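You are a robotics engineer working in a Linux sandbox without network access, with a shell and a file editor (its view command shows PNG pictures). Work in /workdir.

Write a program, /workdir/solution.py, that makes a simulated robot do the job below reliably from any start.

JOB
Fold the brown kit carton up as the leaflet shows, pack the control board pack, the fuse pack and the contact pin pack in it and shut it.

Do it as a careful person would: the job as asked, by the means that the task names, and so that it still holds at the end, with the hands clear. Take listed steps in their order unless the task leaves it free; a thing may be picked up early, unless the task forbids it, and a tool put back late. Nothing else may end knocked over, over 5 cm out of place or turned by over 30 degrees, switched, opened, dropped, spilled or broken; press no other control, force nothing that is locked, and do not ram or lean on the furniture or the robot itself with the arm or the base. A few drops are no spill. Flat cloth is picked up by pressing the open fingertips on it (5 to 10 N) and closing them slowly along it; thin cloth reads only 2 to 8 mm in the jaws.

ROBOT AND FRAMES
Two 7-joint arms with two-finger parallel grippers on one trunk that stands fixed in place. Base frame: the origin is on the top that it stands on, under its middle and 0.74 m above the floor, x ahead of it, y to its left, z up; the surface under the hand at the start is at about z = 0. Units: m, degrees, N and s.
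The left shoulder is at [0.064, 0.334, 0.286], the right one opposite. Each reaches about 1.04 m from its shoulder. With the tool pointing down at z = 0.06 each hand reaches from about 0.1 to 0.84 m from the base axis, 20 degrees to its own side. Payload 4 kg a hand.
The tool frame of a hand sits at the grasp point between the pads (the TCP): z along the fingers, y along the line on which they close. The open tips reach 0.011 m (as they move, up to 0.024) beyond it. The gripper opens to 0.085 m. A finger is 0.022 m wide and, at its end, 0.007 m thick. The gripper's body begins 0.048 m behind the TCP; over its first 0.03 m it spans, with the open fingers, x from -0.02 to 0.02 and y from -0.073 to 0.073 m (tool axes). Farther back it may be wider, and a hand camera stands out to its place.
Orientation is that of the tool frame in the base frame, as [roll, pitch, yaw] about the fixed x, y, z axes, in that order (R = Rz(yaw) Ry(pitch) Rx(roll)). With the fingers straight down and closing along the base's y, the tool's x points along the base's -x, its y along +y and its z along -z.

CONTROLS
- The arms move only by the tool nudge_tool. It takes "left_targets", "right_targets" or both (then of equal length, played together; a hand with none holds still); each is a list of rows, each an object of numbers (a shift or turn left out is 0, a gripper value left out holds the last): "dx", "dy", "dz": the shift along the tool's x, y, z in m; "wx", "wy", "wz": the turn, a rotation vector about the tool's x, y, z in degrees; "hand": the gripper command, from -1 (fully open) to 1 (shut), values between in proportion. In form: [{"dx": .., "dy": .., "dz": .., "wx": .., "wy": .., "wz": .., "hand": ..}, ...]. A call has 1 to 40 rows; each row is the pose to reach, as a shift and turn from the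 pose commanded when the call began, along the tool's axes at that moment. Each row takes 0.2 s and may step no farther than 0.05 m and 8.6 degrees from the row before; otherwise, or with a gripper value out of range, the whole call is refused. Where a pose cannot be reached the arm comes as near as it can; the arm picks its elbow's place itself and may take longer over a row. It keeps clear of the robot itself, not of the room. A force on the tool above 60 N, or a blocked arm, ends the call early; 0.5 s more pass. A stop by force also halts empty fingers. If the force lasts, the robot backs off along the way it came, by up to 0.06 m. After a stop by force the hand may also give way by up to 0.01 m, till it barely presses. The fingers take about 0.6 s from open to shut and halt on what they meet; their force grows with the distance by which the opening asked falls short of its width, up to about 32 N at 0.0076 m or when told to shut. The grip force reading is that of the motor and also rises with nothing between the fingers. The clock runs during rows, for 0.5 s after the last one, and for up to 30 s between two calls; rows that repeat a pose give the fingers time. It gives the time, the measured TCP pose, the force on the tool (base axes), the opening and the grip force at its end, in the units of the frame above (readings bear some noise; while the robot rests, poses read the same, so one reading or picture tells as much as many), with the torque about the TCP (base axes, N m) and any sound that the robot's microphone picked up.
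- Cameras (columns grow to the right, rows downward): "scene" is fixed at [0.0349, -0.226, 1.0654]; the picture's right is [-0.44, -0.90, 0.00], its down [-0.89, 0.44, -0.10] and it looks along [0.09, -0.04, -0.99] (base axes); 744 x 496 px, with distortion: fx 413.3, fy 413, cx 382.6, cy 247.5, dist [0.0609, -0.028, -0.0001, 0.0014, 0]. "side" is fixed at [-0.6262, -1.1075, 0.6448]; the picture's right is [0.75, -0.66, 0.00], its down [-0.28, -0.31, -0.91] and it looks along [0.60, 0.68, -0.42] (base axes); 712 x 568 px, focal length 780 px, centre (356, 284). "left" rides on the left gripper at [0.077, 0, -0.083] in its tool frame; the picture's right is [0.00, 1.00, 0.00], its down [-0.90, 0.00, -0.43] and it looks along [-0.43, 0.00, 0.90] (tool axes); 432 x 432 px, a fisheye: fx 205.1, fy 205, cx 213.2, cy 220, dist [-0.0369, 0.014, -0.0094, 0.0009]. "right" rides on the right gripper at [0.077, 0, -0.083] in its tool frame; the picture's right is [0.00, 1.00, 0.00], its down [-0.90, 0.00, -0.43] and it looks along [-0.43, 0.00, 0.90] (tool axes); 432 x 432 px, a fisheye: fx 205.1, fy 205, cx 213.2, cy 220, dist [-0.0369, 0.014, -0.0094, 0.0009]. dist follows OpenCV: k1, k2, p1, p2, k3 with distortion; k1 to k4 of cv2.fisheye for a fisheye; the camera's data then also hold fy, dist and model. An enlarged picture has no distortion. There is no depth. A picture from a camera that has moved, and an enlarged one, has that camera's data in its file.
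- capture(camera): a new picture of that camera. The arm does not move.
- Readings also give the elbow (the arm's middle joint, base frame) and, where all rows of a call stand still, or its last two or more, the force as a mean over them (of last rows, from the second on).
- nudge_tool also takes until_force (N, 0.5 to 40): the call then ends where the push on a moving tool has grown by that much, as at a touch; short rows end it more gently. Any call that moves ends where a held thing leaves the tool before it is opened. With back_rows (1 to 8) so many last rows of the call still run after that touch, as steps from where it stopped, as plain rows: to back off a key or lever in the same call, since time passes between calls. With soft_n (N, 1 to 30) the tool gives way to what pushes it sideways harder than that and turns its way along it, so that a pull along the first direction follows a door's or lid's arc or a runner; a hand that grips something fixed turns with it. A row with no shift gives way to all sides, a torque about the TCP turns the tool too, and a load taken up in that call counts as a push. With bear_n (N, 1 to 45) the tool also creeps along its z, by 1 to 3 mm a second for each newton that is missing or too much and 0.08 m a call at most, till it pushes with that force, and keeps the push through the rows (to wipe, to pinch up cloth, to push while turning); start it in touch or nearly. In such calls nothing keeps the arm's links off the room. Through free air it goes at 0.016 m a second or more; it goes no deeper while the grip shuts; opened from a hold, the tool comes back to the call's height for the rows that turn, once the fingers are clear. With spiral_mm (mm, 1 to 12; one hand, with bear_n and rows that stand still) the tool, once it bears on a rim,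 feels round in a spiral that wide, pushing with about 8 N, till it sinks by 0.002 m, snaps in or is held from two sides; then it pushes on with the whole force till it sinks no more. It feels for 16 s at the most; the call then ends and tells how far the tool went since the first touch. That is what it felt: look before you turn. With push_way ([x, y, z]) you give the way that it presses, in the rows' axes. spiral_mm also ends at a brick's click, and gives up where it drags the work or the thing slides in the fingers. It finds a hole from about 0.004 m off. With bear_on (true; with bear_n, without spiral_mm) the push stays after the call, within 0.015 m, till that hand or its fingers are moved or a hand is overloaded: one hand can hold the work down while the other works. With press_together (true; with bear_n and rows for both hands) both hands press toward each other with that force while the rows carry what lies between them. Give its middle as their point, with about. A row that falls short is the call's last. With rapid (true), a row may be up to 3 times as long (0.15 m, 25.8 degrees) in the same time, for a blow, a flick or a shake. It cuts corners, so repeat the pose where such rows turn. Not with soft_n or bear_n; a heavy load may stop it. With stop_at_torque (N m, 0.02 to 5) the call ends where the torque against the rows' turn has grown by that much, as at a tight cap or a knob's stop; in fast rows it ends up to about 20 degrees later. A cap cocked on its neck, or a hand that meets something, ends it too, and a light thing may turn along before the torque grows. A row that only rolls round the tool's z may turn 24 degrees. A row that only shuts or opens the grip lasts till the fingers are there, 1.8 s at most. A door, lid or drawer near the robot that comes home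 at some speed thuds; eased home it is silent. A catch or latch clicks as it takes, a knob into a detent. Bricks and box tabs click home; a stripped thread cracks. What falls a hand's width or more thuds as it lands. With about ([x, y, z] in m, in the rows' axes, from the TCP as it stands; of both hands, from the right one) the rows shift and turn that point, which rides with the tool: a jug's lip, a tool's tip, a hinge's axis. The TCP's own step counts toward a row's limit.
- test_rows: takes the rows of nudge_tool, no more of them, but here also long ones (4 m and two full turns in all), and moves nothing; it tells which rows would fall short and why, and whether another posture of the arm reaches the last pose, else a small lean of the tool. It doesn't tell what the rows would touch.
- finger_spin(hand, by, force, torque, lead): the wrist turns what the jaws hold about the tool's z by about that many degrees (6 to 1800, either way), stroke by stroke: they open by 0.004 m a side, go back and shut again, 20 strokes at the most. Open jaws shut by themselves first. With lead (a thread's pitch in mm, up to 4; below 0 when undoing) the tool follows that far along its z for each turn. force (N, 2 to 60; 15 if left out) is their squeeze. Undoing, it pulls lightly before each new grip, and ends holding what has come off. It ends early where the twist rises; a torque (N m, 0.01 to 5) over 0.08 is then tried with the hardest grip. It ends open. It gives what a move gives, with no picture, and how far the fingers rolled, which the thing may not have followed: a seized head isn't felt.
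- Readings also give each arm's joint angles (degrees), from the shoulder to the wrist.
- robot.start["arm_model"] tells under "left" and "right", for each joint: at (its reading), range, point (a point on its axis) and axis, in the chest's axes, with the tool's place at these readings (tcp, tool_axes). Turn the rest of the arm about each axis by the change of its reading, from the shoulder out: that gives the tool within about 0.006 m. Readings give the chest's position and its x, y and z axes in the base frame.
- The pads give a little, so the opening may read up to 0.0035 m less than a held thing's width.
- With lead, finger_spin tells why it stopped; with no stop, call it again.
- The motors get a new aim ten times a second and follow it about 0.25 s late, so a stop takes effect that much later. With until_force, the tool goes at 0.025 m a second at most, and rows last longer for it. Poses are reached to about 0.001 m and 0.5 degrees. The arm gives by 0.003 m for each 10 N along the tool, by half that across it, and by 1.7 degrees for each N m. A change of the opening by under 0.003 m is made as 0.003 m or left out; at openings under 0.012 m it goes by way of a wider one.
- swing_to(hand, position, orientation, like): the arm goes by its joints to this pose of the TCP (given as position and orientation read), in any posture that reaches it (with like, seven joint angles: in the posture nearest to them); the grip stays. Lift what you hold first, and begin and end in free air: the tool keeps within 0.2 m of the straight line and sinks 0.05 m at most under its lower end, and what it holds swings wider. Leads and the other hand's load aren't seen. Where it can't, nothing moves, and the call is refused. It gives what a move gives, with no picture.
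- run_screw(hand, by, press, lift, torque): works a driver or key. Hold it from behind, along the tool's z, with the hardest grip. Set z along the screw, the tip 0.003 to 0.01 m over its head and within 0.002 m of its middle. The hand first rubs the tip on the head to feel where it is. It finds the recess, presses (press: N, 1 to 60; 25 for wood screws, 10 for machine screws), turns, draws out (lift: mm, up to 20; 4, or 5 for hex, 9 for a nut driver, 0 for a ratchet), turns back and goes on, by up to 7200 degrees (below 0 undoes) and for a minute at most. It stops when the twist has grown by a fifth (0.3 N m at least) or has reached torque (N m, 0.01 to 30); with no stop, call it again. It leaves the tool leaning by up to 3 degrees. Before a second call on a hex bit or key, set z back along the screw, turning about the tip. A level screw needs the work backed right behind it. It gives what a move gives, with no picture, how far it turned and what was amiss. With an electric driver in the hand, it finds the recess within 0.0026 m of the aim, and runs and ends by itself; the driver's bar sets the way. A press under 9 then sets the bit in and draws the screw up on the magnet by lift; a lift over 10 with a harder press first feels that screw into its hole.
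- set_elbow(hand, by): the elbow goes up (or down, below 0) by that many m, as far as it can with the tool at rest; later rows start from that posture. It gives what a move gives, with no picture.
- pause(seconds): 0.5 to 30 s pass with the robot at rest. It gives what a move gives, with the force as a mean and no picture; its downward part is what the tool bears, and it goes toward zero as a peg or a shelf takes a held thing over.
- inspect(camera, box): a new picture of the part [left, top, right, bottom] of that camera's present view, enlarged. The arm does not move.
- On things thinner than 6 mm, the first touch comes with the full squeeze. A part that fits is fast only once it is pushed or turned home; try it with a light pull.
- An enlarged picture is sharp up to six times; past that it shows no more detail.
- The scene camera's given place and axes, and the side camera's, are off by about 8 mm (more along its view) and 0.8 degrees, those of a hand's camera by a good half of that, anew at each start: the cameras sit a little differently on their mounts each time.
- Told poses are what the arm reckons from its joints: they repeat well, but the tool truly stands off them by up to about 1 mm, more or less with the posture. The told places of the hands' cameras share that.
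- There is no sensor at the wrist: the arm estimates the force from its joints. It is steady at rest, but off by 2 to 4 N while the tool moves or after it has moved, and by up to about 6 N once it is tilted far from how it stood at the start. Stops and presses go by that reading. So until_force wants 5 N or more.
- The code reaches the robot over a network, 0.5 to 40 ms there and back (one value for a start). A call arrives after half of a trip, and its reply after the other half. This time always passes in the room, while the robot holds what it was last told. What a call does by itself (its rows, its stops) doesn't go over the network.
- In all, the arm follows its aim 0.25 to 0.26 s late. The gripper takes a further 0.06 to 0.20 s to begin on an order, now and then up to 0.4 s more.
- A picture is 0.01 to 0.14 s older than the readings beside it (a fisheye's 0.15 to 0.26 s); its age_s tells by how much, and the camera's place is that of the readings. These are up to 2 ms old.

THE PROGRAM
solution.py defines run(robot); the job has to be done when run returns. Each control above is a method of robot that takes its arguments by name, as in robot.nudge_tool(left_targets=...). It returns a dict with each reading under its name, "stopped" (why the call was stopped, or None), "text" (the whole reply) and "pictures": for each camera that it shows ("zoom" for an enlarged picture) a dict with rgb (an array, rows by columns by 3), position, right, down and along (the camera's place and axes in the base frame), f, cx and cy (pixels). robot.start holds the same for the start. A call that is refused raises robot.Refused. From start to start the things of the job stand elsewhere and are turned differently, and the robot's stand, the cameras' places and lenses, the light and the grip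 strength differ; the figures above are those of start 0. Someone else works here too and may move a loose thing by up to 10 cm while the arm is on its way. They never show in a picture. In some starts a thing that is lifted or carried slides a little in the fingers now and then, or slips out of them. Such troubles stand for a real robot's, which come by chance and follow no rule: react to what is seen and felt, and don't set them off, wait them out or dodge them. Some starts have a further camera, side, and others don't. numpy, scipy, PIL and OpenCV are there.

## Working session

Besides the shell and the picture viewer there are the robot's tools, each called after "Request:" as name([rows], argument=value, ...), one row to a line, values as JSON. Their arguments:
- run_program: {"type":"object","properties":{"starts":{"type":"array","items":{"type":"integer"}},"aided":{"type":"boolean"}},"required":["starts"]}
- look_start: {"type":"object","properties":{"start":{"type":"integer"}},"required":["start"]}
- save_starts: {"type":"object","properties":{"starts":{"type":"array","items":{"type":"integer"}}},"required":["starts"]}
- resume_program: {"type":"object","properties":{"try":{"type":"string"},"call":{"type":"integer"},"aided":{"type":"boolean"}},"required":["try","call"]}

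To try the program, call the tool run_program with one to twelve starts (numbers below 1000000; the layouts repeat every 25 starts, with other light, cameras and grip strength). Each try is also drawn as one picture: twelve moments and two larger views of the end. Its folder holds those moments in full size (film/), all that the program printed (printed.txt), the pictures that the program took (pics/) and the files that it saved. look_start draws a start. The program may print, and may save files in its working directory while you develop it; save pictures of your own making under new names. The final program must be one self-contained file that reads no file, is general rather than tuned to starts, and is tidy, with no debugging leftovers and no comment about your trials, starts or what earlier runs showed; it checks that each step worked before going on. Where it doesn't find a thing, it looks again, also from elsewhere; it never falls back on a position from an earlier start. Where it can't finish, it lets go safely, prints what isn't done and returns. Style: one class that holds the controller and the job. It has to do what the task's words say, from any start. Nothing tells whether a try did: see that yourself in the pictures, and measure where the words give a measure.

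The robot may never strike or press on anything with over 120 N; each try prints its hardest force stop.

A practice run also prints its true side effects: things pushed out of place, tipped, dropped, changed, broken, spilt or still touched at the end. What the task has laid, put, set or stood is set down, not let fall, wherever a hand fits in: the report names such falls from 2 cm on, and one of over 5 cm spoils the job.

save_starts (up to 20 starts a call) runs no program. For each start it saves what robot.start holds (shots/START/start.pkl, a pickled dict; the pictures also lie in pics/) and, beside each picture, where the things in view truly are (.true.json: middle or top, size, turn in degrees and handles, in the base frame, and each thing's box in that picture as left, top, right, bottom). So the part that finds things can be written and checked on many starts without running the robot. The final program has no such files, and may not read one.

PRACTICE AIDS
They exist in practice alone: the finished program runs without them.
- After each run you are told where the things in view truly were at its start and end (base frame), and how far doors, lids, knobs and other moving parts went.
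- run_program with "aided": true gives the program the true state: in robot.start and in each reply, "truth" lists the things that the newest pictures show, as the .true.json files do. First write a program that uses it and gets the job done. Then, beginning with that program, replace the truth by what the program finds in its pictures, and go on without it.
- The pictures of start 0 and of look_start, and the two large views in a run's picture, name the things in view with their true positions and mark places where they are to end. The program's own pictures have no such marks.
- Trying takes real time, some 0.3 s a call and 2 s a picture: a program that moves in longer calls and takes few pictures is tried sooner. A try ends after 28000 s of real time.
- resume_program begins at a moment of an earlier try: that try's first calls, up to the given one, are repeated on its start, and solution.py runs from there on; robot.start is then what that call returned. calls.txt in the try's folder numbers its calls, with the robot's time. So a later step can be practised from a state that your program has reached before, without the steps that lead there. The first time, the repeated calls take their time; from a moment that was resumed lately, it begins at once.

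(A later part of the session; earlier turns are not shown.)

```bash
cd /workdir/dev; cat p2_vision.py
```

```text
    # ------------------------------------------------------------------ pictures

    def view_of(self, camera, picture):
        """Sorts a picture's pixels by colour, once the camera's cast, which the table shows, is taken out."""
        red, green, blue = cv2.split(cv2.GaussianBlur(picture["rgb"].astype(np.float32), (0, 0), 0.6) + 4)
        reddish, bluish = np.log(red / green), np.log(blue / green)
        table = (reddish < -0.17) & (np.abs(bluish) < 0.2) & (green > 45)
        if table.sum() > 3000:
            self.casts[camera] = (np.median(reddish[table]) + 0.38, np.median(bluish[table]) - 0.02, np.median(green[table]))
        to_red, to_blue, light = self.casts.get(camera, (0.0, 0.0, 115.0))
        reddish, bluish = reddish - to_red, bluish - to_blue
        kinds = np.select(
            [green < 0.22 * light, (reddish > 0.14) & (bluish > -0.06), (reddish < -0.25) & (bluish < -0.17),
             (reddish < -0.12) & (bluish > 0.19), reddish < np.where(green > 0.4 * light, -0.2, -0.3), ((reddish > 0.06) | (red > 245)) & (bluish < -0.19),
             (np.abs(reddish) < 0.12) & (np.abs(bluish) < 0.16) & (green > 1.1 * light)],
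            [UNKNOWN, PINK, GREEN, BLUE, TABLE, BROWN, WHITE], UNKNOWN).astype(np.uint8)
        pose = frame(np.column_stack([picture[axis] for axis in ("right", "down", "along")]), picture["position"])
        lens = {key: picture[key] for key in ("f", "fy", "cx", "cy", "dist", "model") if key in picture}
        view = View(camera, pose, lens, picture["rgb"].astype(np.float32), kinds)
        balls = np.concatenate([self.mounts, *(np.column_stack([self.balls_now(hand), RADII]) for hand in HANDS)])
        offsets, robot = balls[:, :3] - pose[:3, 3], np.zeros_like(kinds)
        for pixel, depth, radius in zip(self.pixels(view, balls[:, :3]), offsets @ pose[:3, 2], balls[:, 3]):
            if depth > 0.12:
                cv2.circle(robot, np.clip(pixel, -2000, 2000).astype(int), int(lens["f"] * (radius + 0.02) / depth), 1, -1)
        kinds[(kinds == WHITE) & (robot > 0)] = BY_ARM
        return view

    def look(self, *cameras):
        return [self.view_of(camera, self.robot.capture(camera=camera)["pictures"][camera]) for camera in cameras]

    def pixels(self, view, points, error=None):
        """Where points show in a view, given how far its camera sits off its told pose."""
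        error = self.camera_errors[view.camera] if error is None else error
        axes = view.pose[:3, :3] @ Rotation.from_rotvec(error[3:]).as_matrix()
        local = (points - apply(view.pose, error[:3])) @ axes
        lens, k = view.lens, view.lens.get("dist", (0,) * 5)
        if lens.get("model") == "fisheye":
            radius = np.hypot(local[..., :1], local[..., 1:2]) + 1e-9
            angle = np.arctan2(radius, local[..., 2:])
            flat = local[..., :2] / radius * angle * np.polyval([*k[::-1], 1], np.minimum(angle, 1.15) ** 2)
        else:
            flat = local[..., :2] / np.maximum(local[..., 2:], 0.01)
            square = np.minimum((flat ** 2).sum(-1, keepdims=True), 1.5)
            skew = np.array([k[3], k[2]])
            flat = flat * (np.polyval([k[4], k[1], k[0], 1], square) + 2 * (flat @ skew)[..., None]) + square * skew
        return flat * (lens["f"], lens.get("fy", lens["f"])) + (lens["cx"], lens["cy"])

    def kinds_at(self, view, points):
        return sample(view.kinds, self.pixels(view, points))

    def search(self, views, probes, seeds, yaws, pitch):
        """Places a thing on the table. A probe is some of its points and what each kind of pixel counts there.

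        Starts at the seeds, `pitch` apart, with all the yaws. Gives the best pose and its score per point and view.
        """
        points = np.concatenate([probe for probe, _ in probes])
        gains = np.array([[gain.get(kind, 0) for kind in KINDS] for probe, gain in probes for _ in probe], np.float32)
        tries = np.array([(x, y, yaw) for (x, y) in seeds[:, :2] for yaw in yaws])
        steps = np.array(list(product((0, -1, 1), repeat=3))) * (pitch, pitch, yaws[1] - yaws[0])
        for finer in range(6):
            stride = 1 + int(len(tries) * len(points) // 600000)
            some, angles = np.arange(0, len(points), stride), np.radians(tries[:, 2:])
            x, y, z = points[some].T
            placed = np.stack(np.broadcast_arrays(tries[:, :1] + np.cos(angles) * x - np.sin(angles) * y,
                                                  tries[:, 1:2] + np.sin(angles) * x + np.cos(angles) * y, z), -1)
            scores = np.mean([gains[some, self.kinds_at(view, placed)].mean(1) for view in views], axis=0)
            best = tries[np.argsort(-scores)[:6 if finer else 20]]
            tries = (best[:, None] + steps / 2 ** (finer + 1)).reshape(-1, 3)
        return on_table(*best[0]), scores.max()

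    def seeds(self, views, kind, height, pitch, least=0.02):
        """Places on the table, `pitch` apart, round which at least this share of a view is of the kind."""
        stride = int(round(pitch / CELL))
        seen = np.max([self.kinds_at(view, MAP + height * UP) == kind for view in views], axis=0)
        share = cv2.blur(seen.astype(np.float32), (4 * stride + 1,) * 2)
        return MAP[::stride, ::stride][share[::stride, ::stride] > least]

    # ------------------------------------------------------------------ finding things

    def find_carton(self, views):
        """Looks for the carton, as it is folded now, all over the table. Tells whether it is in view."""
        upright, angles = frame(self.carton[:3, :3], CARD / 2 * UP), self.angles
        probes = [(self.carton_points(upright)[::3], {BROWN: 1, TABLE: -1.5})]
        seeds, found = self.seeds(views, BROWN, 0.02, 0.02, 0.15), [(15, self.carton)]
        for first in range(0, 360, 60) if len(seeds) else ():
            self.carton = self.search(views, probes, seeds, np.arange(first, first + 60, 10), 0.02)[0] @ upright
            agreeing = self.fit(views, (0.02, 0.01, 0.005), {})
            self.angles = angles
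            found.append((agreeing / (1 + 10 * self.mismatch(views)), self.carton))
        best = max(found, key=lambda pair: pair[0])
        self.carton = best[1]
        return best is not found[0]

    def find_pack(self, name, views):
        """Looks for a white label in a border of the pack's colour. Tells whether it is in view."""
        kind, (length, width, height) = PACKS[name][:2]
        ground = {TABLE: -1, BROWN: -1}
        probes = [(border(rectangle(length - 0.004, width - 0.004, height), 0.003), {kind: 1.5, **ground}),
                  (border(rectangle(0.74 * length, 0.72 * width, height), 0.003), {WHITE: 1, BY_ARM: 1, kind: 0.3, **ground}),
                  (border(rectangle(length + 0.005, width + 0.005, height), 0.004), {TABLE: 0.5, BROWN: 0.5, WHITE: -0.5})]
        best = (None, 0.45)
        for view in views:
            seeds = self.seeds([view], kind, height, 0.01, 0.04)
            if len(seeds):
                found = self.search([view], probes, seeds, np.arange(0, 180, 20), 0.01)
                best = max(best, found, key=lambda pair: pair[1])
        if best[0] is None:
            return False
        reversed_ = abs(turn_between(self.packs.get(name, best[0]), best[0])) > 90
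        self.packs[name] = shifted(best[0], 0, 0, 180 * reversed_)
        return True

    def seek_pack(self, name):
        """Looks for a pack from above, then with the arms out of the way, then from near by all over the table."""
        found = self.find_pack(name, self.look("scene"))
        if not found:
            self.clear_view()
            found = self.find_pack(name, self.look(*self.camera_errors))
        for y, x in product((0, 0.3, -0.3, 0.55, -0.55), (0.25, 0.0)):
            found = found or self.find_pack(name, self.look_from(HANDS, np.array([x, y, 0]), range(0, 360, 45), 0.25))
        if not found:
            raise Stuck(f"the {name} is not to be seen")
        self.update_obstacles()

    def find_leaflet(self, views):
        """The leaflet is white with brown drawings. It stands beyond the carton or behind it, and faces it."""
        views = [view._replace(kinds=view.kinds * ~cv2.dilate(self.cover(view, self.carton, self.angles)[0], None, iterations=4).astype(bool))
                 for view in views]
        middle = LEAFLET.mean(0) * (1, 1, 0)
        face, foot = LEAFLET - middle, np.linspace((-0.015, -0.22, 0), (-0.015, 0.22, 0), 16) - middle
        probes = [(fill(face, 0.05), {WHITE: 0.6, BROWN: 2, TABLE: -2}), (border(face * 0.98, 0.04), {WHITE: 1, BROWN: -1, TABLE: -2}),
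                  (np.concatenate([foot, *(np.linspace(*face[side] * (1, 1.07, 1), 8) for side in ([0, 3], [1, 2]))]), {TABLE: 2, WHITE: -1})]
        seeds = self.seeds(views, BROWN, 0.13, 0.03, 0.01)
        beyond = seeds[:, 0] > self.carton[0, 3]
        found = [self.search(views, probes, some, np.arange(-40, 41, 10) + facing, 0.03)
                 for some, facing in ((seeds[beyond], 0), (seeds[~beyond], 180)) if len(some)]
        if found:
            self.leaflet = apply(max(found, key=lambda pair: pair[1])[0], fill(face, 0.015))

    def map_table(self, views):
        """Marks where the table is bare. The rest of it is taken to bear something low, unless the carton or a pack lies there."""
        for view in views:
            near = np.linalg.norm(MAP[..., :2] - view.pose[:2, 3], axis=-1) < 2.2 * view.pose[2, 3]
            self.bare |= (distance_in(distance_in(near & (self.kinds_at(view, MAP) == TABLE)) < 0.012) < 0.012)
        top = np.zeros(MAP.shape[:2], np.uint8)
        corners = cv2.boxPoints(cv2.minAreaRect(np.argwhere(self.bare)[:, ::-1].astype(np.float32)))
        self.inland = distance_in(cv2.fillConvexPoly(top, np.round(corners).astype(np.int32), 1))
        away = np.ones(MAP.shape[:2], bool)
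        away[cells(np.concatenate([self.carton_points(), *(self.pack_points(name) for name in self.packs)]))] = False
        self.bare |= (distance_in(away) < 0.025) & (self.inland > 0)
        taken = distance_in(distance_in(~self.bare & (self.inland > 0.01)) < 0.012) < 0.012
        self.open = distance_in(~taken)
        self.clutter = MAP[::2, ::2][(taken & (MAP[..., 0] > 0.14))[::2, ::2]] + 0.02 * UP

    # ------------------------------------------------------------------ following the carton

    def cover(self, view, pose, angles):
        """The pixels that the carton covers in a view; and there the outlines of each panel's two faces."""
        faces = np.array([-UP, UP])[:, None] * CARD / 2
        points = np.concatenate([apply(pose @ panel_pose(name, angles), outline + faces) for name, outline in OUTLINES.items()], axis=1)
        outlines = np.split(self.pixels(view, points), np.cumsum([len(outline) for outline in OUTLINES.values()])[:-1], axis=1)
        covered = np.zeros(view.kinds.shape, np.uint8)
        for face in (face for both in outlines for face in both):
            cv2.fillPoly(covered, [np.round(16 * np.clip(face, -2000, 2000)).astype(np.int32)], 1, shift=4)
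        return covered, outlines

    def mismatch(self, views, angles=None):
        """Table seen where the carton should be and card that sticks out beyond it, as a share of the card seen on it."""
        right = wrong = 0.0
        for view in views:
            covered = self.cover(view, self.carton, angles or self.angles)[0]
            count, patches = cv2.connectedComponents((view.kinds == BROWN).astype(np.uint8))
            on_carton = np.bincount(patches[covered > 0], minlength=count)
            on_carton[0] = 0
            beside = cv2.dilate(covered, None, iterations=25) > cv2.dilate(covered, None, iterations=2)
            table = cv2.erode(covered & (view.kinds == TABLE), None)
            weight = 1 / (covered.sum() + 3000)
            right += weight * on_carton.sum()
            wrong += weight * (table.sum() + (on_carton[patches[beside]] > 20).sum())
        return (wrong + 0.001) / (right + 0.001)

    def edges(self, view, pose, angles, reach):
        """Pairs points of the carton's silhouette with the nearest change from card to background within `reach` m.

        For each: its panel's number, its place in the blank, the way outward in the picture and the pixel of the change.
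        """
        covered, outlines = self.cover(view, pose, angles)
        runs = np.concatenate([np.roll(both[0], -1, axis=0) - np.roll(both[0], 1, axis=0) for both in outlines])
        straight = np.concatenate([np.linalg.norm(np.diff(unit(np.diff([np.roll(outline, k, axis=0) for k in (-1, 0, 1)], axis=0)), axis=0)[0],
                                                  axis=1) < 0.05 for outline in OUTLINES.values()])
        usable = np.tile(straight & (np.linalg.norm(runs, axis=1) > 1.5), 2)
        normal = unit(np.concatenate([runs, -runs])[usable, ::-1] * (1, -1))
        panel = np.tile(np.repeat(np.arange(len(outlines)), [both.shape[1] for both in outlines]), 2)[usable]
        place = np.tile(np.concatenate(list(OUTLINES.values())), (2, 1))[usable]
        lower, upper = np.tile(np.concatenate(outlines, axis=1), (1, 2, 1))[:, usable]
        face = np.sign(((upper - lower) * normal).sum(1))[:, None]
        pixel, place = np.where(face > 0, upper, lower), place + face * CARD / 2 * UP
        outer = ~sample(covered, pixel[:, None] + np.array([1.6, 3, 5])[:, None] * normal[:, None]).any(1)
        if not outer.any():
            return panel[:0], place[:0], normal[:0], pixel[:0]
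        panel, place, normal, pixel = panel[outer], place[outer], normal[outer], pixel[outer]
        along = np.arange(-36, 36.1, 0.5)
        kinds = sample(view.kinds, pixel[:, None] + along[:, None] * normal[:, None])
        card, ground = kinds == BROWN, (kinds == TABLE) | (kinds == WHITE)
        scale = view.lens["f"] / np.linalg.norm(apply(pose, place * (1, 0.5, 1)) - view.pose[:3, 3], axis=1)
        good = (card & np.roll(card, 4, axis=1) & ~np.roll(card, -1, axis=1) & np.roll(ground, -6, axis=1) & np.roll(ground, -9, axis=1)
                & (np.abs(along) < np.clip(reach * scale + 1, 2, 29)[:, None]))
        found = good.any(1)
        panel, place, normal = panel[found], place[found], normal[found]
        pixel = pixel[found] + (along[np.where(good[found], np.abs(along), np.inf).argmin(1), None] + 0.5) * normal
        for _ in range(2 * found.any()):
            colours = sample(view.colours, pixel[:, None] + np.linspace(-3, 3, 13)[:, None] * normal[:, None])
            inside, outside = unit(colours[:, :2].mean(1) + 1), colours[:, -2:].mean(1)
            apart_from_card = outside - inside * (outside * inside).sum(1, keepdims=True)
            share = np.einsum("nkc,nc->nk", colours[:, 2:-2], apart_from_card) / ((apart_from_card ** 2).sum(1, keepdims=True) + 1)
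            pixel = pixel + 4.5 * np.clip(0.5 - share.mean(1, keepdims=True), -0.4, 0.4) * normal
        return panel, place, normal, pixel

    def fit(self, views, reaches, doubts, calibrate=False):
        """Adjusts the carton's pose and angles, and if asked the cameras' errors, to the edges in these views.

        `doubts` tells by how many degrees an angle may be off. Gives how many edge points agree.
        """
        cameras = list(self.camera_errors) if calibrate else []
        spread = np.r_[0.02, 0.02, 6, [doubts.get(name, 2.5 if abs(self.angles.get(name, 0)) > 5 else 0.5) for name in PANELS],
                       [0.005, 0.005, 0.007, 0.011, 0.011, 0.011] * len(cameras)]

        def unpack(values):
            values = values * spread
            angles = {name: self.angles.get(name, 0) + change for name, change in zip(PANELS, values[3:])}
            errors = {camera: self.camera_errors[camera] + change for camera, change in zip(cameras, values[3 + len(PANELS):].reshape(-1, 6))}
            return shifted(self.carton, *values[:3]), angles, errors

        def misses(values):
            pose, angles, errors = unpack(values)
            poses = np.array([pose @ panel_pose(name, angles) for name in PANELS])
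            return np.concatenate([((self.pixels(view, np.einsum("nij,nj->ni", poses[panel, :3, :3], place) + poses[panel, :3, 3],
                                                 errors.get(view.camera)) - pixel) * normal).sum(1)
                                   for view, (panel, place, normal, pixel) in zip(views, pairs)])

        values, told = np.zeros(len(spread)), dict(self.camera_errors)
        for reach in reaches:
            pose, angles, errors = unpack(values)
            self.camera_errors = {**told, **errors}
            pairs = [self.edges(view, pose, angles, reach) for view in views]
            self.camera_errors = told
            miss = misses(values)
            effect = np.column_stack([(misses(values + 0.01 * step) - miss) / 0.01 for step in np.eye(len(values))])
            change = np.zeros(len(values))
            for _ in range(8):
                weight = 0.25 / (1 + ((miss + effect @ change) / max(0.7, 200 * reach)) ** 2)
                change = -np.linalg.solve(effect.T @ (weight[:, None] * effect) + np.eye(len(values)), effect.T @ (weight * miss) + values)
            values = values + change
        agreeing = int((np.abs(misses(values)) < 1.5).sum())
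        self.carton, self.angles, errors = unpack(values)
        self.camera_errors = {**told, **errors}
        return agreeing

    def follow(self, views, folded):
        """Brings the carton's pose up to date, with the creases that were just folded. Tells whether the views bear it out."""
        pose, angles = self.carton, self.angles
        for _ in range(4):
            last = self.carton
            self.fit(views, (0.02, 0.012), {})
            self.angles = angles
            if apart(self.carton, last) < 0.003:
                break
        for name in folded:
            def doubt(angle):
                return self.mismatch(views, {**angles, name: angle}) + abs(angle - angles[name]) / 9000

            self.angles = {**self.angles, name: min([angles[name], *range(-32, max(0, int(angles[name])) + 5, 6)], key=doubt)}
        agreeing = self.fit(views, (0.012, 0.006, 0.003, 0.002), dict.fromkeys(folded, 7))
        if agreeing > 25 and self.mismatch(views) < 0.04:
            return True
        self.carton, self.angles = pose, angles
        return False

    def track(self, cameras=HANDS, folded=()):
        """Looks where the carton is now; if these cameras do not show that, with more and from farther away."""
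        views = self.look(*cameras)
        if not self.follow(views, folded):
            views += self.look(*(camera for camera in self.camera_errors if camera not in cameras))
            if not self.follow(views, folded) and not (self.find_carton(views) and self.follow(views, folded)):
                self.clear_view()
                views = self.look(*self.camera_errors)
                if not self.find_carton(views):
                    raise Stuck("the carton is not to be seen")
                if not self.follow(views, folded) and not self.follow(views, [name for name in PANELS if self.angles.get(name, 0) > 5]):
                    raise Stuck("the carton does not look as it should")
        self.update_obstacles()

    # ------------------------------------------------------------------ the first look

    def clear_view(self):
        """Takes both arms out to their sides."""
        self.unpin()
        for hand in HANDS:
            self.park(hand, np.tile([0.3, 0.0, 0.5], (1, len(RADII), 1)))

    def look_from(self, hands, target, yaws, height):
        """Takes a hand's camera to where it looks at the target, and gives what it sees."""
        moves = []
        for hand, yaw, lean, x, y in product(hands, yaws, (0, 18, -18), (-0.06, 0, 0.06, 0.14), (-0.1, 0, 0.1)):
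            closing = turn(UP, yaw)[:, 1]
            step = Step(frame(tool_axes(closing, lean * np.cross(closing, UP)), (target[0] + x, target[1] + y, height)), self.aim[hand].width)
            eye, way = apply(step.pose, (0.077, 0, -0.083)), step.pose[:3, :3] @ (-0.2, 0, 1)
            moves.append(Move(hand, [step], (np.linalg.norm(eye - way * eye[2] / way[2] - target) / 0.1) ** 2, None))
        for plan in self.plans(moves, slack=-0.015)[:2]:
            self.make_way(plan)
            if self.travel(plan.move.hand, plan.joints[0]):
                return self.look(plan.move.hand)
        return []

    def take_stock(self, views):
        self.find_leaflet(views)
        for name in PACKS:
            self.find_pack(name, views)
        self.map_table(views)
        self.update_obstacles()

    def calibrate(self):
        """The flat blank, seen from all round, tells how each camera sits. Gives the views; none if the blank was moved."""
        scene = self.look("scene")
        if not self.find_carton(scene):
            return []
        by_scene, close = self.carton, []
        for hand in HANDS:
            for yaw, height in ((0, 0.13), (90, 0.2), (180, 0.13), (270, 0.2)):
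                close += self.look_from([hand], self.at(0, 0.04), (yaw, yaw - 25, yaw + 25), height)
        self.clear_view()
        scene += self.look("scene")
        self.fit(scene[1:], (0.02, 0.008, 0.004), {})
        if np.abs(self.carton - by_scene)[:3, 3].max() > 0.004 or self.mismatch(scene) > 0.15 or not self.find_carton(close):
            return []
        self.camera_errors["scene"] = self.camera_errors["scene"] + np.r_[(self.carton - by_scene)[:3, 3] @ scene[0].pose[:3, :3], 0, 0, 0]
        self.fit(scene + close, (0.015, 0.008, 0.004, 0.003, 0.002), {}, calibrate=True)
        self.angles = dict.fromkeys(PANELS, 0.0)
        return scene + close if self.mismatch(close) < 0.04 else []

    def survey(self):
        views = [self.view_of("scene", self.robot.start["pictures"]["scene"])]
        if self.find_carton(views):
            self.find_leaflet(views)
            self.update_obstacles()
        self.play({hand: [moved(self.aim[hand], 0.05 * UP)] for hand in HANDS})
        self.clear_view()
        views += self.look("scene")
        if self.find_carton(views[1:]):
            self.find_leaflet(views)
            self.update_obstacles()
        for _ in range(3):
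            more = self.calibrate()
            if more:
                if self.across[0] < 0:
                    self.carton = self.carton @ np.diag([-1, 1, 1, 1])
                return self.take_stock(views + more)
        raise Stuck("the flat carton is not to be seen")
```

```bash
cd /workdir/dev; cat foot_dev.py; cat ed.py; cat fake.py; cat st.py; cat lg.sh; cat pv.py; cat t.py; cat t0.py; cat mk.sh
```

```text
import time as _t
from PIL import Image
np.set_printoptions(precision=4,suppress=True,linewidth=200)
_LOG=open('log.txt','w')
def print(*a):
    _LOG.write(' '.join(map(str,a))+'\n');_LOG.flush()
class Spy:
    def __init__(s,r): s.r=r;s.start=r.start;s.Refused=r.Refused;s.truth={};s.n=0;s.take(r.start);s.verbose=False
    def take(s,r):
        s.fresh={t['name'].replace('brown kit carton ',''):t for t in r.get('truth') or []}; s.truth.update(s.fresh)
    def __getattr__(s,k):
        def f(**a):
            try: r=getattr(s.r,k)(**a)
            except s.Refused as e:
                print('  REFUSED',k,a.get('hand'),str(e)[:160]); raise
            s.n+=1; s.take(r)
            ex=[l for l in r['text'].split('\n') if not l.startswith(('time','left_','right_','chest','left joints','right joints')) and 'of its own' not in l]
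            ex=[e for e in ex if e and e!='taken' and 'stops so far' not in e and 'as much as was asked' not in e]
            if ex: print('  #%d'%s.n,k,[e[:200] for e in ex])
            return r
        return f
class Dev(CartonPacker):
    loud=False; rescue=True; watch=None; show=()
    def __init__(s,robot):
        super().__init__(Spy(robot)); s.pics0=robot.start['pictures']; s.records=[]; s.aided=bool(robot.start.get('truth')); s.c0=_t.process_time()
    def T(s): return '#%d t%.0f c%.0f'%(s.robot.n,s.state['time'],_t.process_time()-s.c0)
    def local(s,p): return np.round(apply(np.linalg.inv(s.carton),p)*1000+(0,0,1.5),1)
    def play(s,paths,pace=0.02,**o):
        ok=super().play(paths,pace,**o)
        if s.loud or not ok and not o:
            for h in paths: print('  '+s.T(),h[0],'tip',s.local(tip_of(s.measured(h))),'lag',np.round(s.carton[:3,:3].T@s.lag(h)*1000,1),'F',np.round(s.carton[:3,:3].T@s.state[h+'_force'],0),'w',s.state[h+'_grip_width'],'' if ok else 'SHORT')
        return ok
    def names(s,side):
        far='right' if side>0 else 'left'; near='left' if side>0 else 'right'
        m={'front':'front wall','rim':'wall top','inner':'inner wall','back':'back wall','lid':'lid','flap':'lid flap'}
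        for e,t in(('far',far),('near',near)):
            m.update({e+' side':t+' side',e+' front ear':t+' front ear',e+' back ear':t+' back ear',e+' wing':t+' lid wing'})
        return m
    def look(s,*cams):
        out=[]
        for c in cams:
            v=super().look(c)[0]; s.seen.update(s.robot.fresh); out.append(v)
            s.shots.append(dict(n=s.robot.n,camera=c,joints={h:s.state[h+'_joint angles'] for h in HANDS},widths={h:s.aim[h].width for h in HANDS}))
        return out
    seen={}; shots=[]
    def true_state(s):
        seen=s.seen; T=seen.get('brown kit carton')
        if not T: return None,{}
        a=np.radians(T['yaw']); side=1 if np.cos(a)>0 else -1; c=np.array(T['centre'][:2]); src=[(0,0)];dst=[c]
        for n,p in(('front wall',(0,-.0767)),('back wall',(0,.0767)),('right side',(.0916,0)),('left side',(-.0916,0))):
            if n in seen: src.append(p);dst.append(seen[n]['pivot'][:2])
        def res(x):
            R=np.array([[np.cos(x[2]),-np.sin(x[2])],[np.sin(x[2]),np.cos(x[2])]])
            return np.r_[(np.array(src)@R.T+x[:2]-dst).ravel(),0.1*(x[2]-a)]
        x=least_squares(res,[*c,a]).x; a=x[2]
        return frame(np.column_stack([side*np.array([np.cos(a),np.sin(a),0]),(-np.sin(a),np.cos(a),0),UP]),(*x[:2],CARD/2)),{k:seen[n]['now'] for k,n in s.names(side).items() if n in seen}
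    def report(s,what,folded=(),failed=False):
        pose,ang=s.true_state()
        if pose is None: print(s.T(),what,s.carton[:2,3],{k:round(s.angles[k]) for k in folded}); return
        e=np.round((s.carton-pose)[:2,3]*1000,1); y=turn_between(pose,s.carton)
        off={k:(round(s.angles[k]),round(v)) for k,v in ang.items() if k in folded or abs(s.angles[k]-v)>(14 if 'ear' in k or k in('rim','inner') else 5)}
        bad=failed or apart(pose,s.carton)>0.004 or any(abs(a-b)>20 for k,(a,b) in off.items() if k not in('rim','inner'))
        if bad or off or apart(pose,s.carton)>0.0025 or what!='track': print(s.T(),'BADVISION' if bad else '',what,pose[:2,3].round(3),'%.0f'%np.degrees(pose[1,0]),'err',e,'%.1f'%y,off or '','shots%d'%len(s.shots) if len(s.shots)>2 else '')
        if bad and s.rescue: s.carton=pose; s.angles={**s.angles,**ang}; s.update_obstacles()
        return pose,ang
    def track(s,cameras=HANDS,folded=()):
        s.seen={}; s.shots=[]; rec=dict(n=s.robot.n,carton=s.carton,angles=s.angles,folded=list(folded),errors=dict(s.camera_errors),casts=dict(s.casts),shots=s.shots); failed=False; old=s.carton
        try: super().track(cameras,folded)
        except Stuck as e:
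            print(s.T(),'TRACK FAILED',e); failed=True
            if not(s.aided and s.rescue): raise
        finally:
            rec['got']=(s.carton,s.angles); rec['truth']=s.true_state(); s.records.append(rec); _p.dump(s.records,open('records.pkl','wb'))
        s.report('moved%.0f'%(1000*apart(old,s.carton)) if apart(old,s.carton)>0.005 else 'track',folded,failed)
    def survey(s):
        try: super().survey()
        except Stuck as e:
            print('SURVEY FAILED',e); raise
        s.report('survey'); len(s.packs)<3 and print('packs',list(s.packs))
        _p.dump({k:getattr(s,k) for k in('bare','inland','open','clutter','leaflet','packs','carton','camera_errors')},open('map.pkl','wb'))
    def find_pack(s,name,views):
        ok=super().find_pack(name,views); t=s.robot.truth.get(name)
        if ok and t and len(views)==1:
            e=(s.packs[name][:2,3]-t['centre'][:2])*1000; y=(turn_between(np.eye(4),s.packs[name])-t['yaw']+90)%180-90
            if np.abs(e).max()>2.5 or abs(y)>2: print('  pack err',name.split()[-2],views[0].camera,e.round(1),'%.1f'%y)
        if not ok: print(s.T(),'pack not seen',name.split()[-2],[v.camera for v in views][:3])
        return ok
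    def zoom(s,cam,p,half=0.16):
        c=s.pics0.get(cam) or s.pics0['scene']; cam=cam if cam in s.pics0 else 'scene'
        q=(np.array(p)-c['position'])@np.array([c['right'],c['down'],c['along']]).T
        u,v,w=c['cx']+c['f']*q[0]/q[2],c['cy']+c['f']*q[1]/q[2],c['f']*half/q[2]; H,W=c['rgb'].shape[:2]
        s.robot.inspect(camera=cam,box=[int(max(0,u-w)),int(max(0,v-.75*w)),int(min(W-1,u+w)),int(min(H-1,v+.75*w))])
    def stage(s,plan,pin):
        z=lambda st:' '.join('%.1f'%v for v in s.carton[:3,:2].T@st.pose[:3,2])+' '+'uv'[int(abs(s.lengthwise@st.pose[:3,1])>.7)]
        print(s.T(),'==',s.now,plan.move.hand[0],z(plan.move.steps[0]),'c%.1f'%plan.cost,*(('pin','%.2f,%.2f'%pin.move.tag[:2],z(pin.move.steps[0]),'c%.1f'%pin.cost) if pin else ()))
        return super().stage(plan,pin)
    def do(s,hand,stroke,shift=0.0):
        w=s.watch and s.watch(s,stroke)
        if not w: return super().do(hand,stroke,shift)
        n,names=w; parts=[stroke.steps[k:k+n] for k in range(0,len(stroke.steps),n)]
        for k,p in enumerate(parts):
            super().do(hand,Stroke(p,stroke.pace,stroke.hold if k==len(parts)-1 else 0),shift)
            s.robot.capture(camera=hand); s.seen=dict(s.robot.fresh); ang=s.true_state()[1]
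            print('   w',hand[0],s.local(tip_of(s.measured(hand))),'lag',np.round(s.carton[:3,:3].T@s.lag(hand)*1000,1),'F',np.round(s.carton[:3,:3].T@s.state[hand+'_force'],0),'%.0f'%(1000*s.state[hand+'_grip_width']),[round(ang.get(x,999)) for x in names])
    def make(s,fold):
        s.now=fold.name; s.works=fold.works.__name__; super().make(fold); s.save()
        if fold.name in('near back ear','rim','lid'): s.zoom('side',s.at(0,0,0.03),0.17)
    def save(s): _p.dump({k:{h:tuple(v) for h,v in s.aim.items()} if k=='aim' else getattr(s,k) for k in STATE},open('state%d.pkl'%s.robot.n,'wb'))
    def load(s,path):
        for k,v in _p.load(open(path,'rb')).items(): setattr(s,k,{h:Step(*x) for h,x in v.items()} if k=='aim' else v)
        s.pics0={'scene':s.robot.capture(camera='scene')['pictures']['scene']}; s.aided=True; s.update_obstacles()
    def hands_off(s):
        e=_s.exc_info()[1]
        if e: print(s.T(),'TROUBLE',e)
        super().hands_off()
    def station_for(s,fold):
        p=super().station_for(fold); print(s.T(),'station',fold.name,p[:2,3].round(3),'%.0f'%np.degrees(p[1,0]),'here' if p is s.carton else ''); return p
    def set_aside(s,name,swept):
        super().set_aside(name,swept); print(s.T(),'aside',name.split()[-2],s.packs[name][:2,3].round(2))
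    def pack(s,name):
        super().pack(name); print(s.T(),'packed',name.split()[-2],(s.packed[name][:2,3]*1000).round(0)); s.save()
STATE=('aim','pinning','carrying','carton','planned','angles','leaflet','clutter','packs','packed','casts','camera_errors','bare','inland','open')
import pickle as _p, sys as _s
def run(robot):
    d=Dev(robot)
    try: trial(d)
    except Stuck as e: print('STUCK',e)
    except Exception:
        import traceback; print(traceback.format_exc())
    print(d.T(),'END')
def sub(f,a,b,n=1):
    s=open(f).read(); assert s.count(a)>=1,(f,a); open(f,'w').write(s.replace(a,b) if n==0 else s.replace(a,b,n))
def between(f,a,b,new):
    s=open(f).read(); i=s.index(a); j=s.index(b,i) if b else len(s); open(f,'w').write(s[:i]+new+s[j:])
H,M,V,J,D=['/workdir/dev/'+f for f in('p0_head.py','p1_motion.py','p2_vision.py','p3_job.py','foot_dev.py')]
# offline stand-in: kinematics only, for checking the planner
import sys,os; sys.path.insert(0,'/workdir/dev'); os.chdir('/tmp')
from common import *
src=open('/workdir/solution.py').read(); G={}; exec(compile(src,'solution.py','exec'),G); globals().update({k:v for k,v in G.items() if k not in('print','project','run')})
import builtins; G['print']=builtins.print
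class Fake:
    class Refused(Exception): pass
    def __init__(s,i):
        s.start=start(i); s.T=truth(i); s.start['truth']=s.tr(); s.k=CartonPacker(s); s.q={h:s.k.joints(h) for h in HANDS}; s.cmd={h:s.k.aim[h].pose for h in HANDS}; s.w={h:.085 for h in HANDS}; s.t=0
    def tr(s): return [dict(t) for t in s.T.values()]
    def reply(s,text=''):
        r=dict(stopped=None,text=text,time=s.t,truth=s.tr(),pictures=s.start['pictures'])
        for h in HANDS:
            T=s.cmd[h].copy(); low=tip_of(Step(T,s.w[h]))[2]+tip_corner(T[:3,:3],-UP)[2]
            if low<-0.004: T[2,3]+=0.003-low
            r.update({h+'_position':T[:3,3].tolist(),h+'_orientation':Rotation.from_matrix(T[:3,:3]).as_euler('xyz',degrees=True).tolist(),h+'_force':[0,0,0],h+'_grip_width':s.w[h],h+'_joint angles':np.degrees(s.q[h]).round(1).tolist()})
        return r
    def nudge_tool(s,**a):
        text=''
        for h in HANDS:
            C=s.cmd[h]
            for r in a.get(h+'_targets',[]):
                T=C@frame(Rotation.from_rotvec([r['wx'],r['wy'],r['wz']],degrees=True).as_matrix(),[r['dx'],r['dy'],r['dz']])
                q,m=s.k.inverse(h,s.q[h][None],T[None],4); s.q[h]=q[0]; s.cmd[h]=T; s.w[h]=(1-r['hand'])/2*WIDE
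                if m[0]>0.003: text='out of reach'; break
        s.t+=0.5+0.2*max(len(a.get(h+'_targets',[])) for h in HANDS)
        return s.reply(text)
    def swing_to(s,hand,position,orientation,like):
        s.t+=0.7+np.abs(np.radians(like)-s.q[hand]).max(); s.q[hand]=np.radians(like); s.cmd[hand]=s.k.forward(hand,s.q[hand])[0]; return s.reply()
    def capture(s,**a): return s.reply()
    inspect=pause=capture
class FakeDev(G['Dev']):
    def lag(s,h):
        f=sys._getframe(1); n=f.f_code.co_name; L=f.f_locals
        return (L['depth']*UP*.9 if 'early' in L else .006*UP) if n=='pin' else (L['wanted']*L['out'] if 'wanted' in L else .003*UP) if n=='lift' else .003*UP if n=='drag' else np.zeros(3)
    def measured(s,h):
        m=super().measured(h); f=sys._getframe(1)
        return Step(m.pose,m.width+.008) if f.f_code.co_name in('pick','holds') else m
    def note(s,r): s.state=r; s.sounds.append('click'); return r
    def zoom(s,*a): pass
    def save(s): pass
    def look(s,*c): return []
    def track(s,*a,**k): s.update_obstacles()
    def find_pack(s,n,v): return True
    def survey(s):
        T=s.robot.r.T; s.seen=T; s.carton,_=s.true_state(); s.clear_view()
        def put(t): return on_table(*t['centre'][:2],t['yaw'])
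        i=s.robot.r.i
        for j in range(i%25,200,25):
            if os.path.exists('/workdir/shots/%d'%j): T={**truth(j),**T}
        s.packs={n:put(T[n]) for n in PACKS if n in T}
        V=[s.view_of('scene',s.robot.start['pictures']['scene'])]; s.find_leaflet(V); s.map_table(V)
        cl=[np.zeros((0,3))]; away=np.ones(MAP.shape[:2],bool)
        for n,t in T.items():
            if 'size' not in t or 'carton' in n or n=='inside' or n in PACKS: continue
            x,y,z=t['size']; P=apply(put(t),fill(rectangle(x,y,0.02),0.005)); away[cells(P)]=False
            if n=='leaflet': x/=2;y/=2; s.leaflet=apply(put(t),fill(np.array([(-x,-y,0),(x,-y,0),(x,-y+.135,z),(-x,-y+.135,z)]),0.015))
            else: cl.append(P[::4])
        for x,y in((0,0),(.064,.334),(.064,-.334)): away[np.linalg.norm(MAP[...,:2]-(x,y),axis=-1)<.06]=False
        s.clutter=np.concatenate(cl); s.open=distance_in(away); s.update_obstacles()
        print('start',s.carton[:2,3].round(2),'%.0f'%np.degrees(s.carton[1,0]),'side',np.sign(s.lengthwise[1]),{n.split()[-2]:p[:2,3].round(2).tolist() for n,p in s.packs.items()})
    def stage(s,plan,pin):
        s.costs=getattr(s,'costs','')+' %s:%.1f'%(''.join(w[0] for w in s.now.split()),plan.cost+(pin.cost if pin else 0))
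        if os.environ.get('V'): return super().stage(plan,pin)
        return CartonPacker.stage(s,plan,pin)
    def run(s):
        super().run(); print(getattr(s,'costs',''))
G['Dev']=FakeDev
if __name__=='__main__':
    for i in eval(sys.argv[1]):
        print('-----',i); f=Fake(i); f.i=i; G['run'](f); sys.stdout.flush()
import sys; sys.path.insert(0,'/workdir/dev')
from fake import *
def loaded(run,n):
    i=int(run.split('start')[1]); f=Fake(i%25); f.i=i; d=FakeDev(f); d.load('/workdir/runs/%s/state%d.pkl'%(run,n)); return d
#!/bin/bash
# lg.sh RUN : only what is unusual
W=${W:-170} /workdir/dev/logs.sh $1 "REFUSED|   w | == | track .*err|aside|packed|station|heard: click|${2:-xxxx}"
# pv.py RUN_START n1,n2.. [height] : pictures taken at those calls -> s1.png
import sys,glob,cv2,numpy as np
D='/workdir/runs/'+sys.argv[1]; Hh=int(sys.argv[3]) if len(sys.argv)>3 else 400
calls=[l.split() for l in open(D+'/calls.txt')]; pics=sorted(f for f in glob.glob(D+'/pics/*.png') if not f.split('/')[-1].startswith('000'))
ns=[int(c[0]) for c in calls if c[3] in('capture','inspect')]
ims=[]
for n in sys.argv[2].split(','):
    f=glob.glob(D+'/film/%s*'%n[1:])[0] if n[0]=='f' else pics[ns.index(int(n))]; im=cv2.imread(f); im=cv2.resize(im,None,fx=Hh/im.shape[0],fy=Hh/im.shape[0],interpolation=cv2.INTER_AREA); cv2.putText(im,n,(5,20),0,.6,(0,0,255),2); ims.append(im)
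cv2.imwrite('/workdir/dev/s1.png',np.hstack(ims))
def trial(d):
    def watch(s,st):
        if s.works=='pinch_works' and (st.pace<=0.005): return 5,['front','rim','inner']
    d.watch=watch
    d.run()
def trial(d): d.run()
#!/bin/bash
cd /workdir; cat dev/p0_head.py dev/p1_motion.py $(ls dev/p2_vision.py 2>/dev/null) dev/p3_job.py dev/foot_dev.py dev/${1:-t.py} > solution.py; python3 -m py_compile solution.py
```

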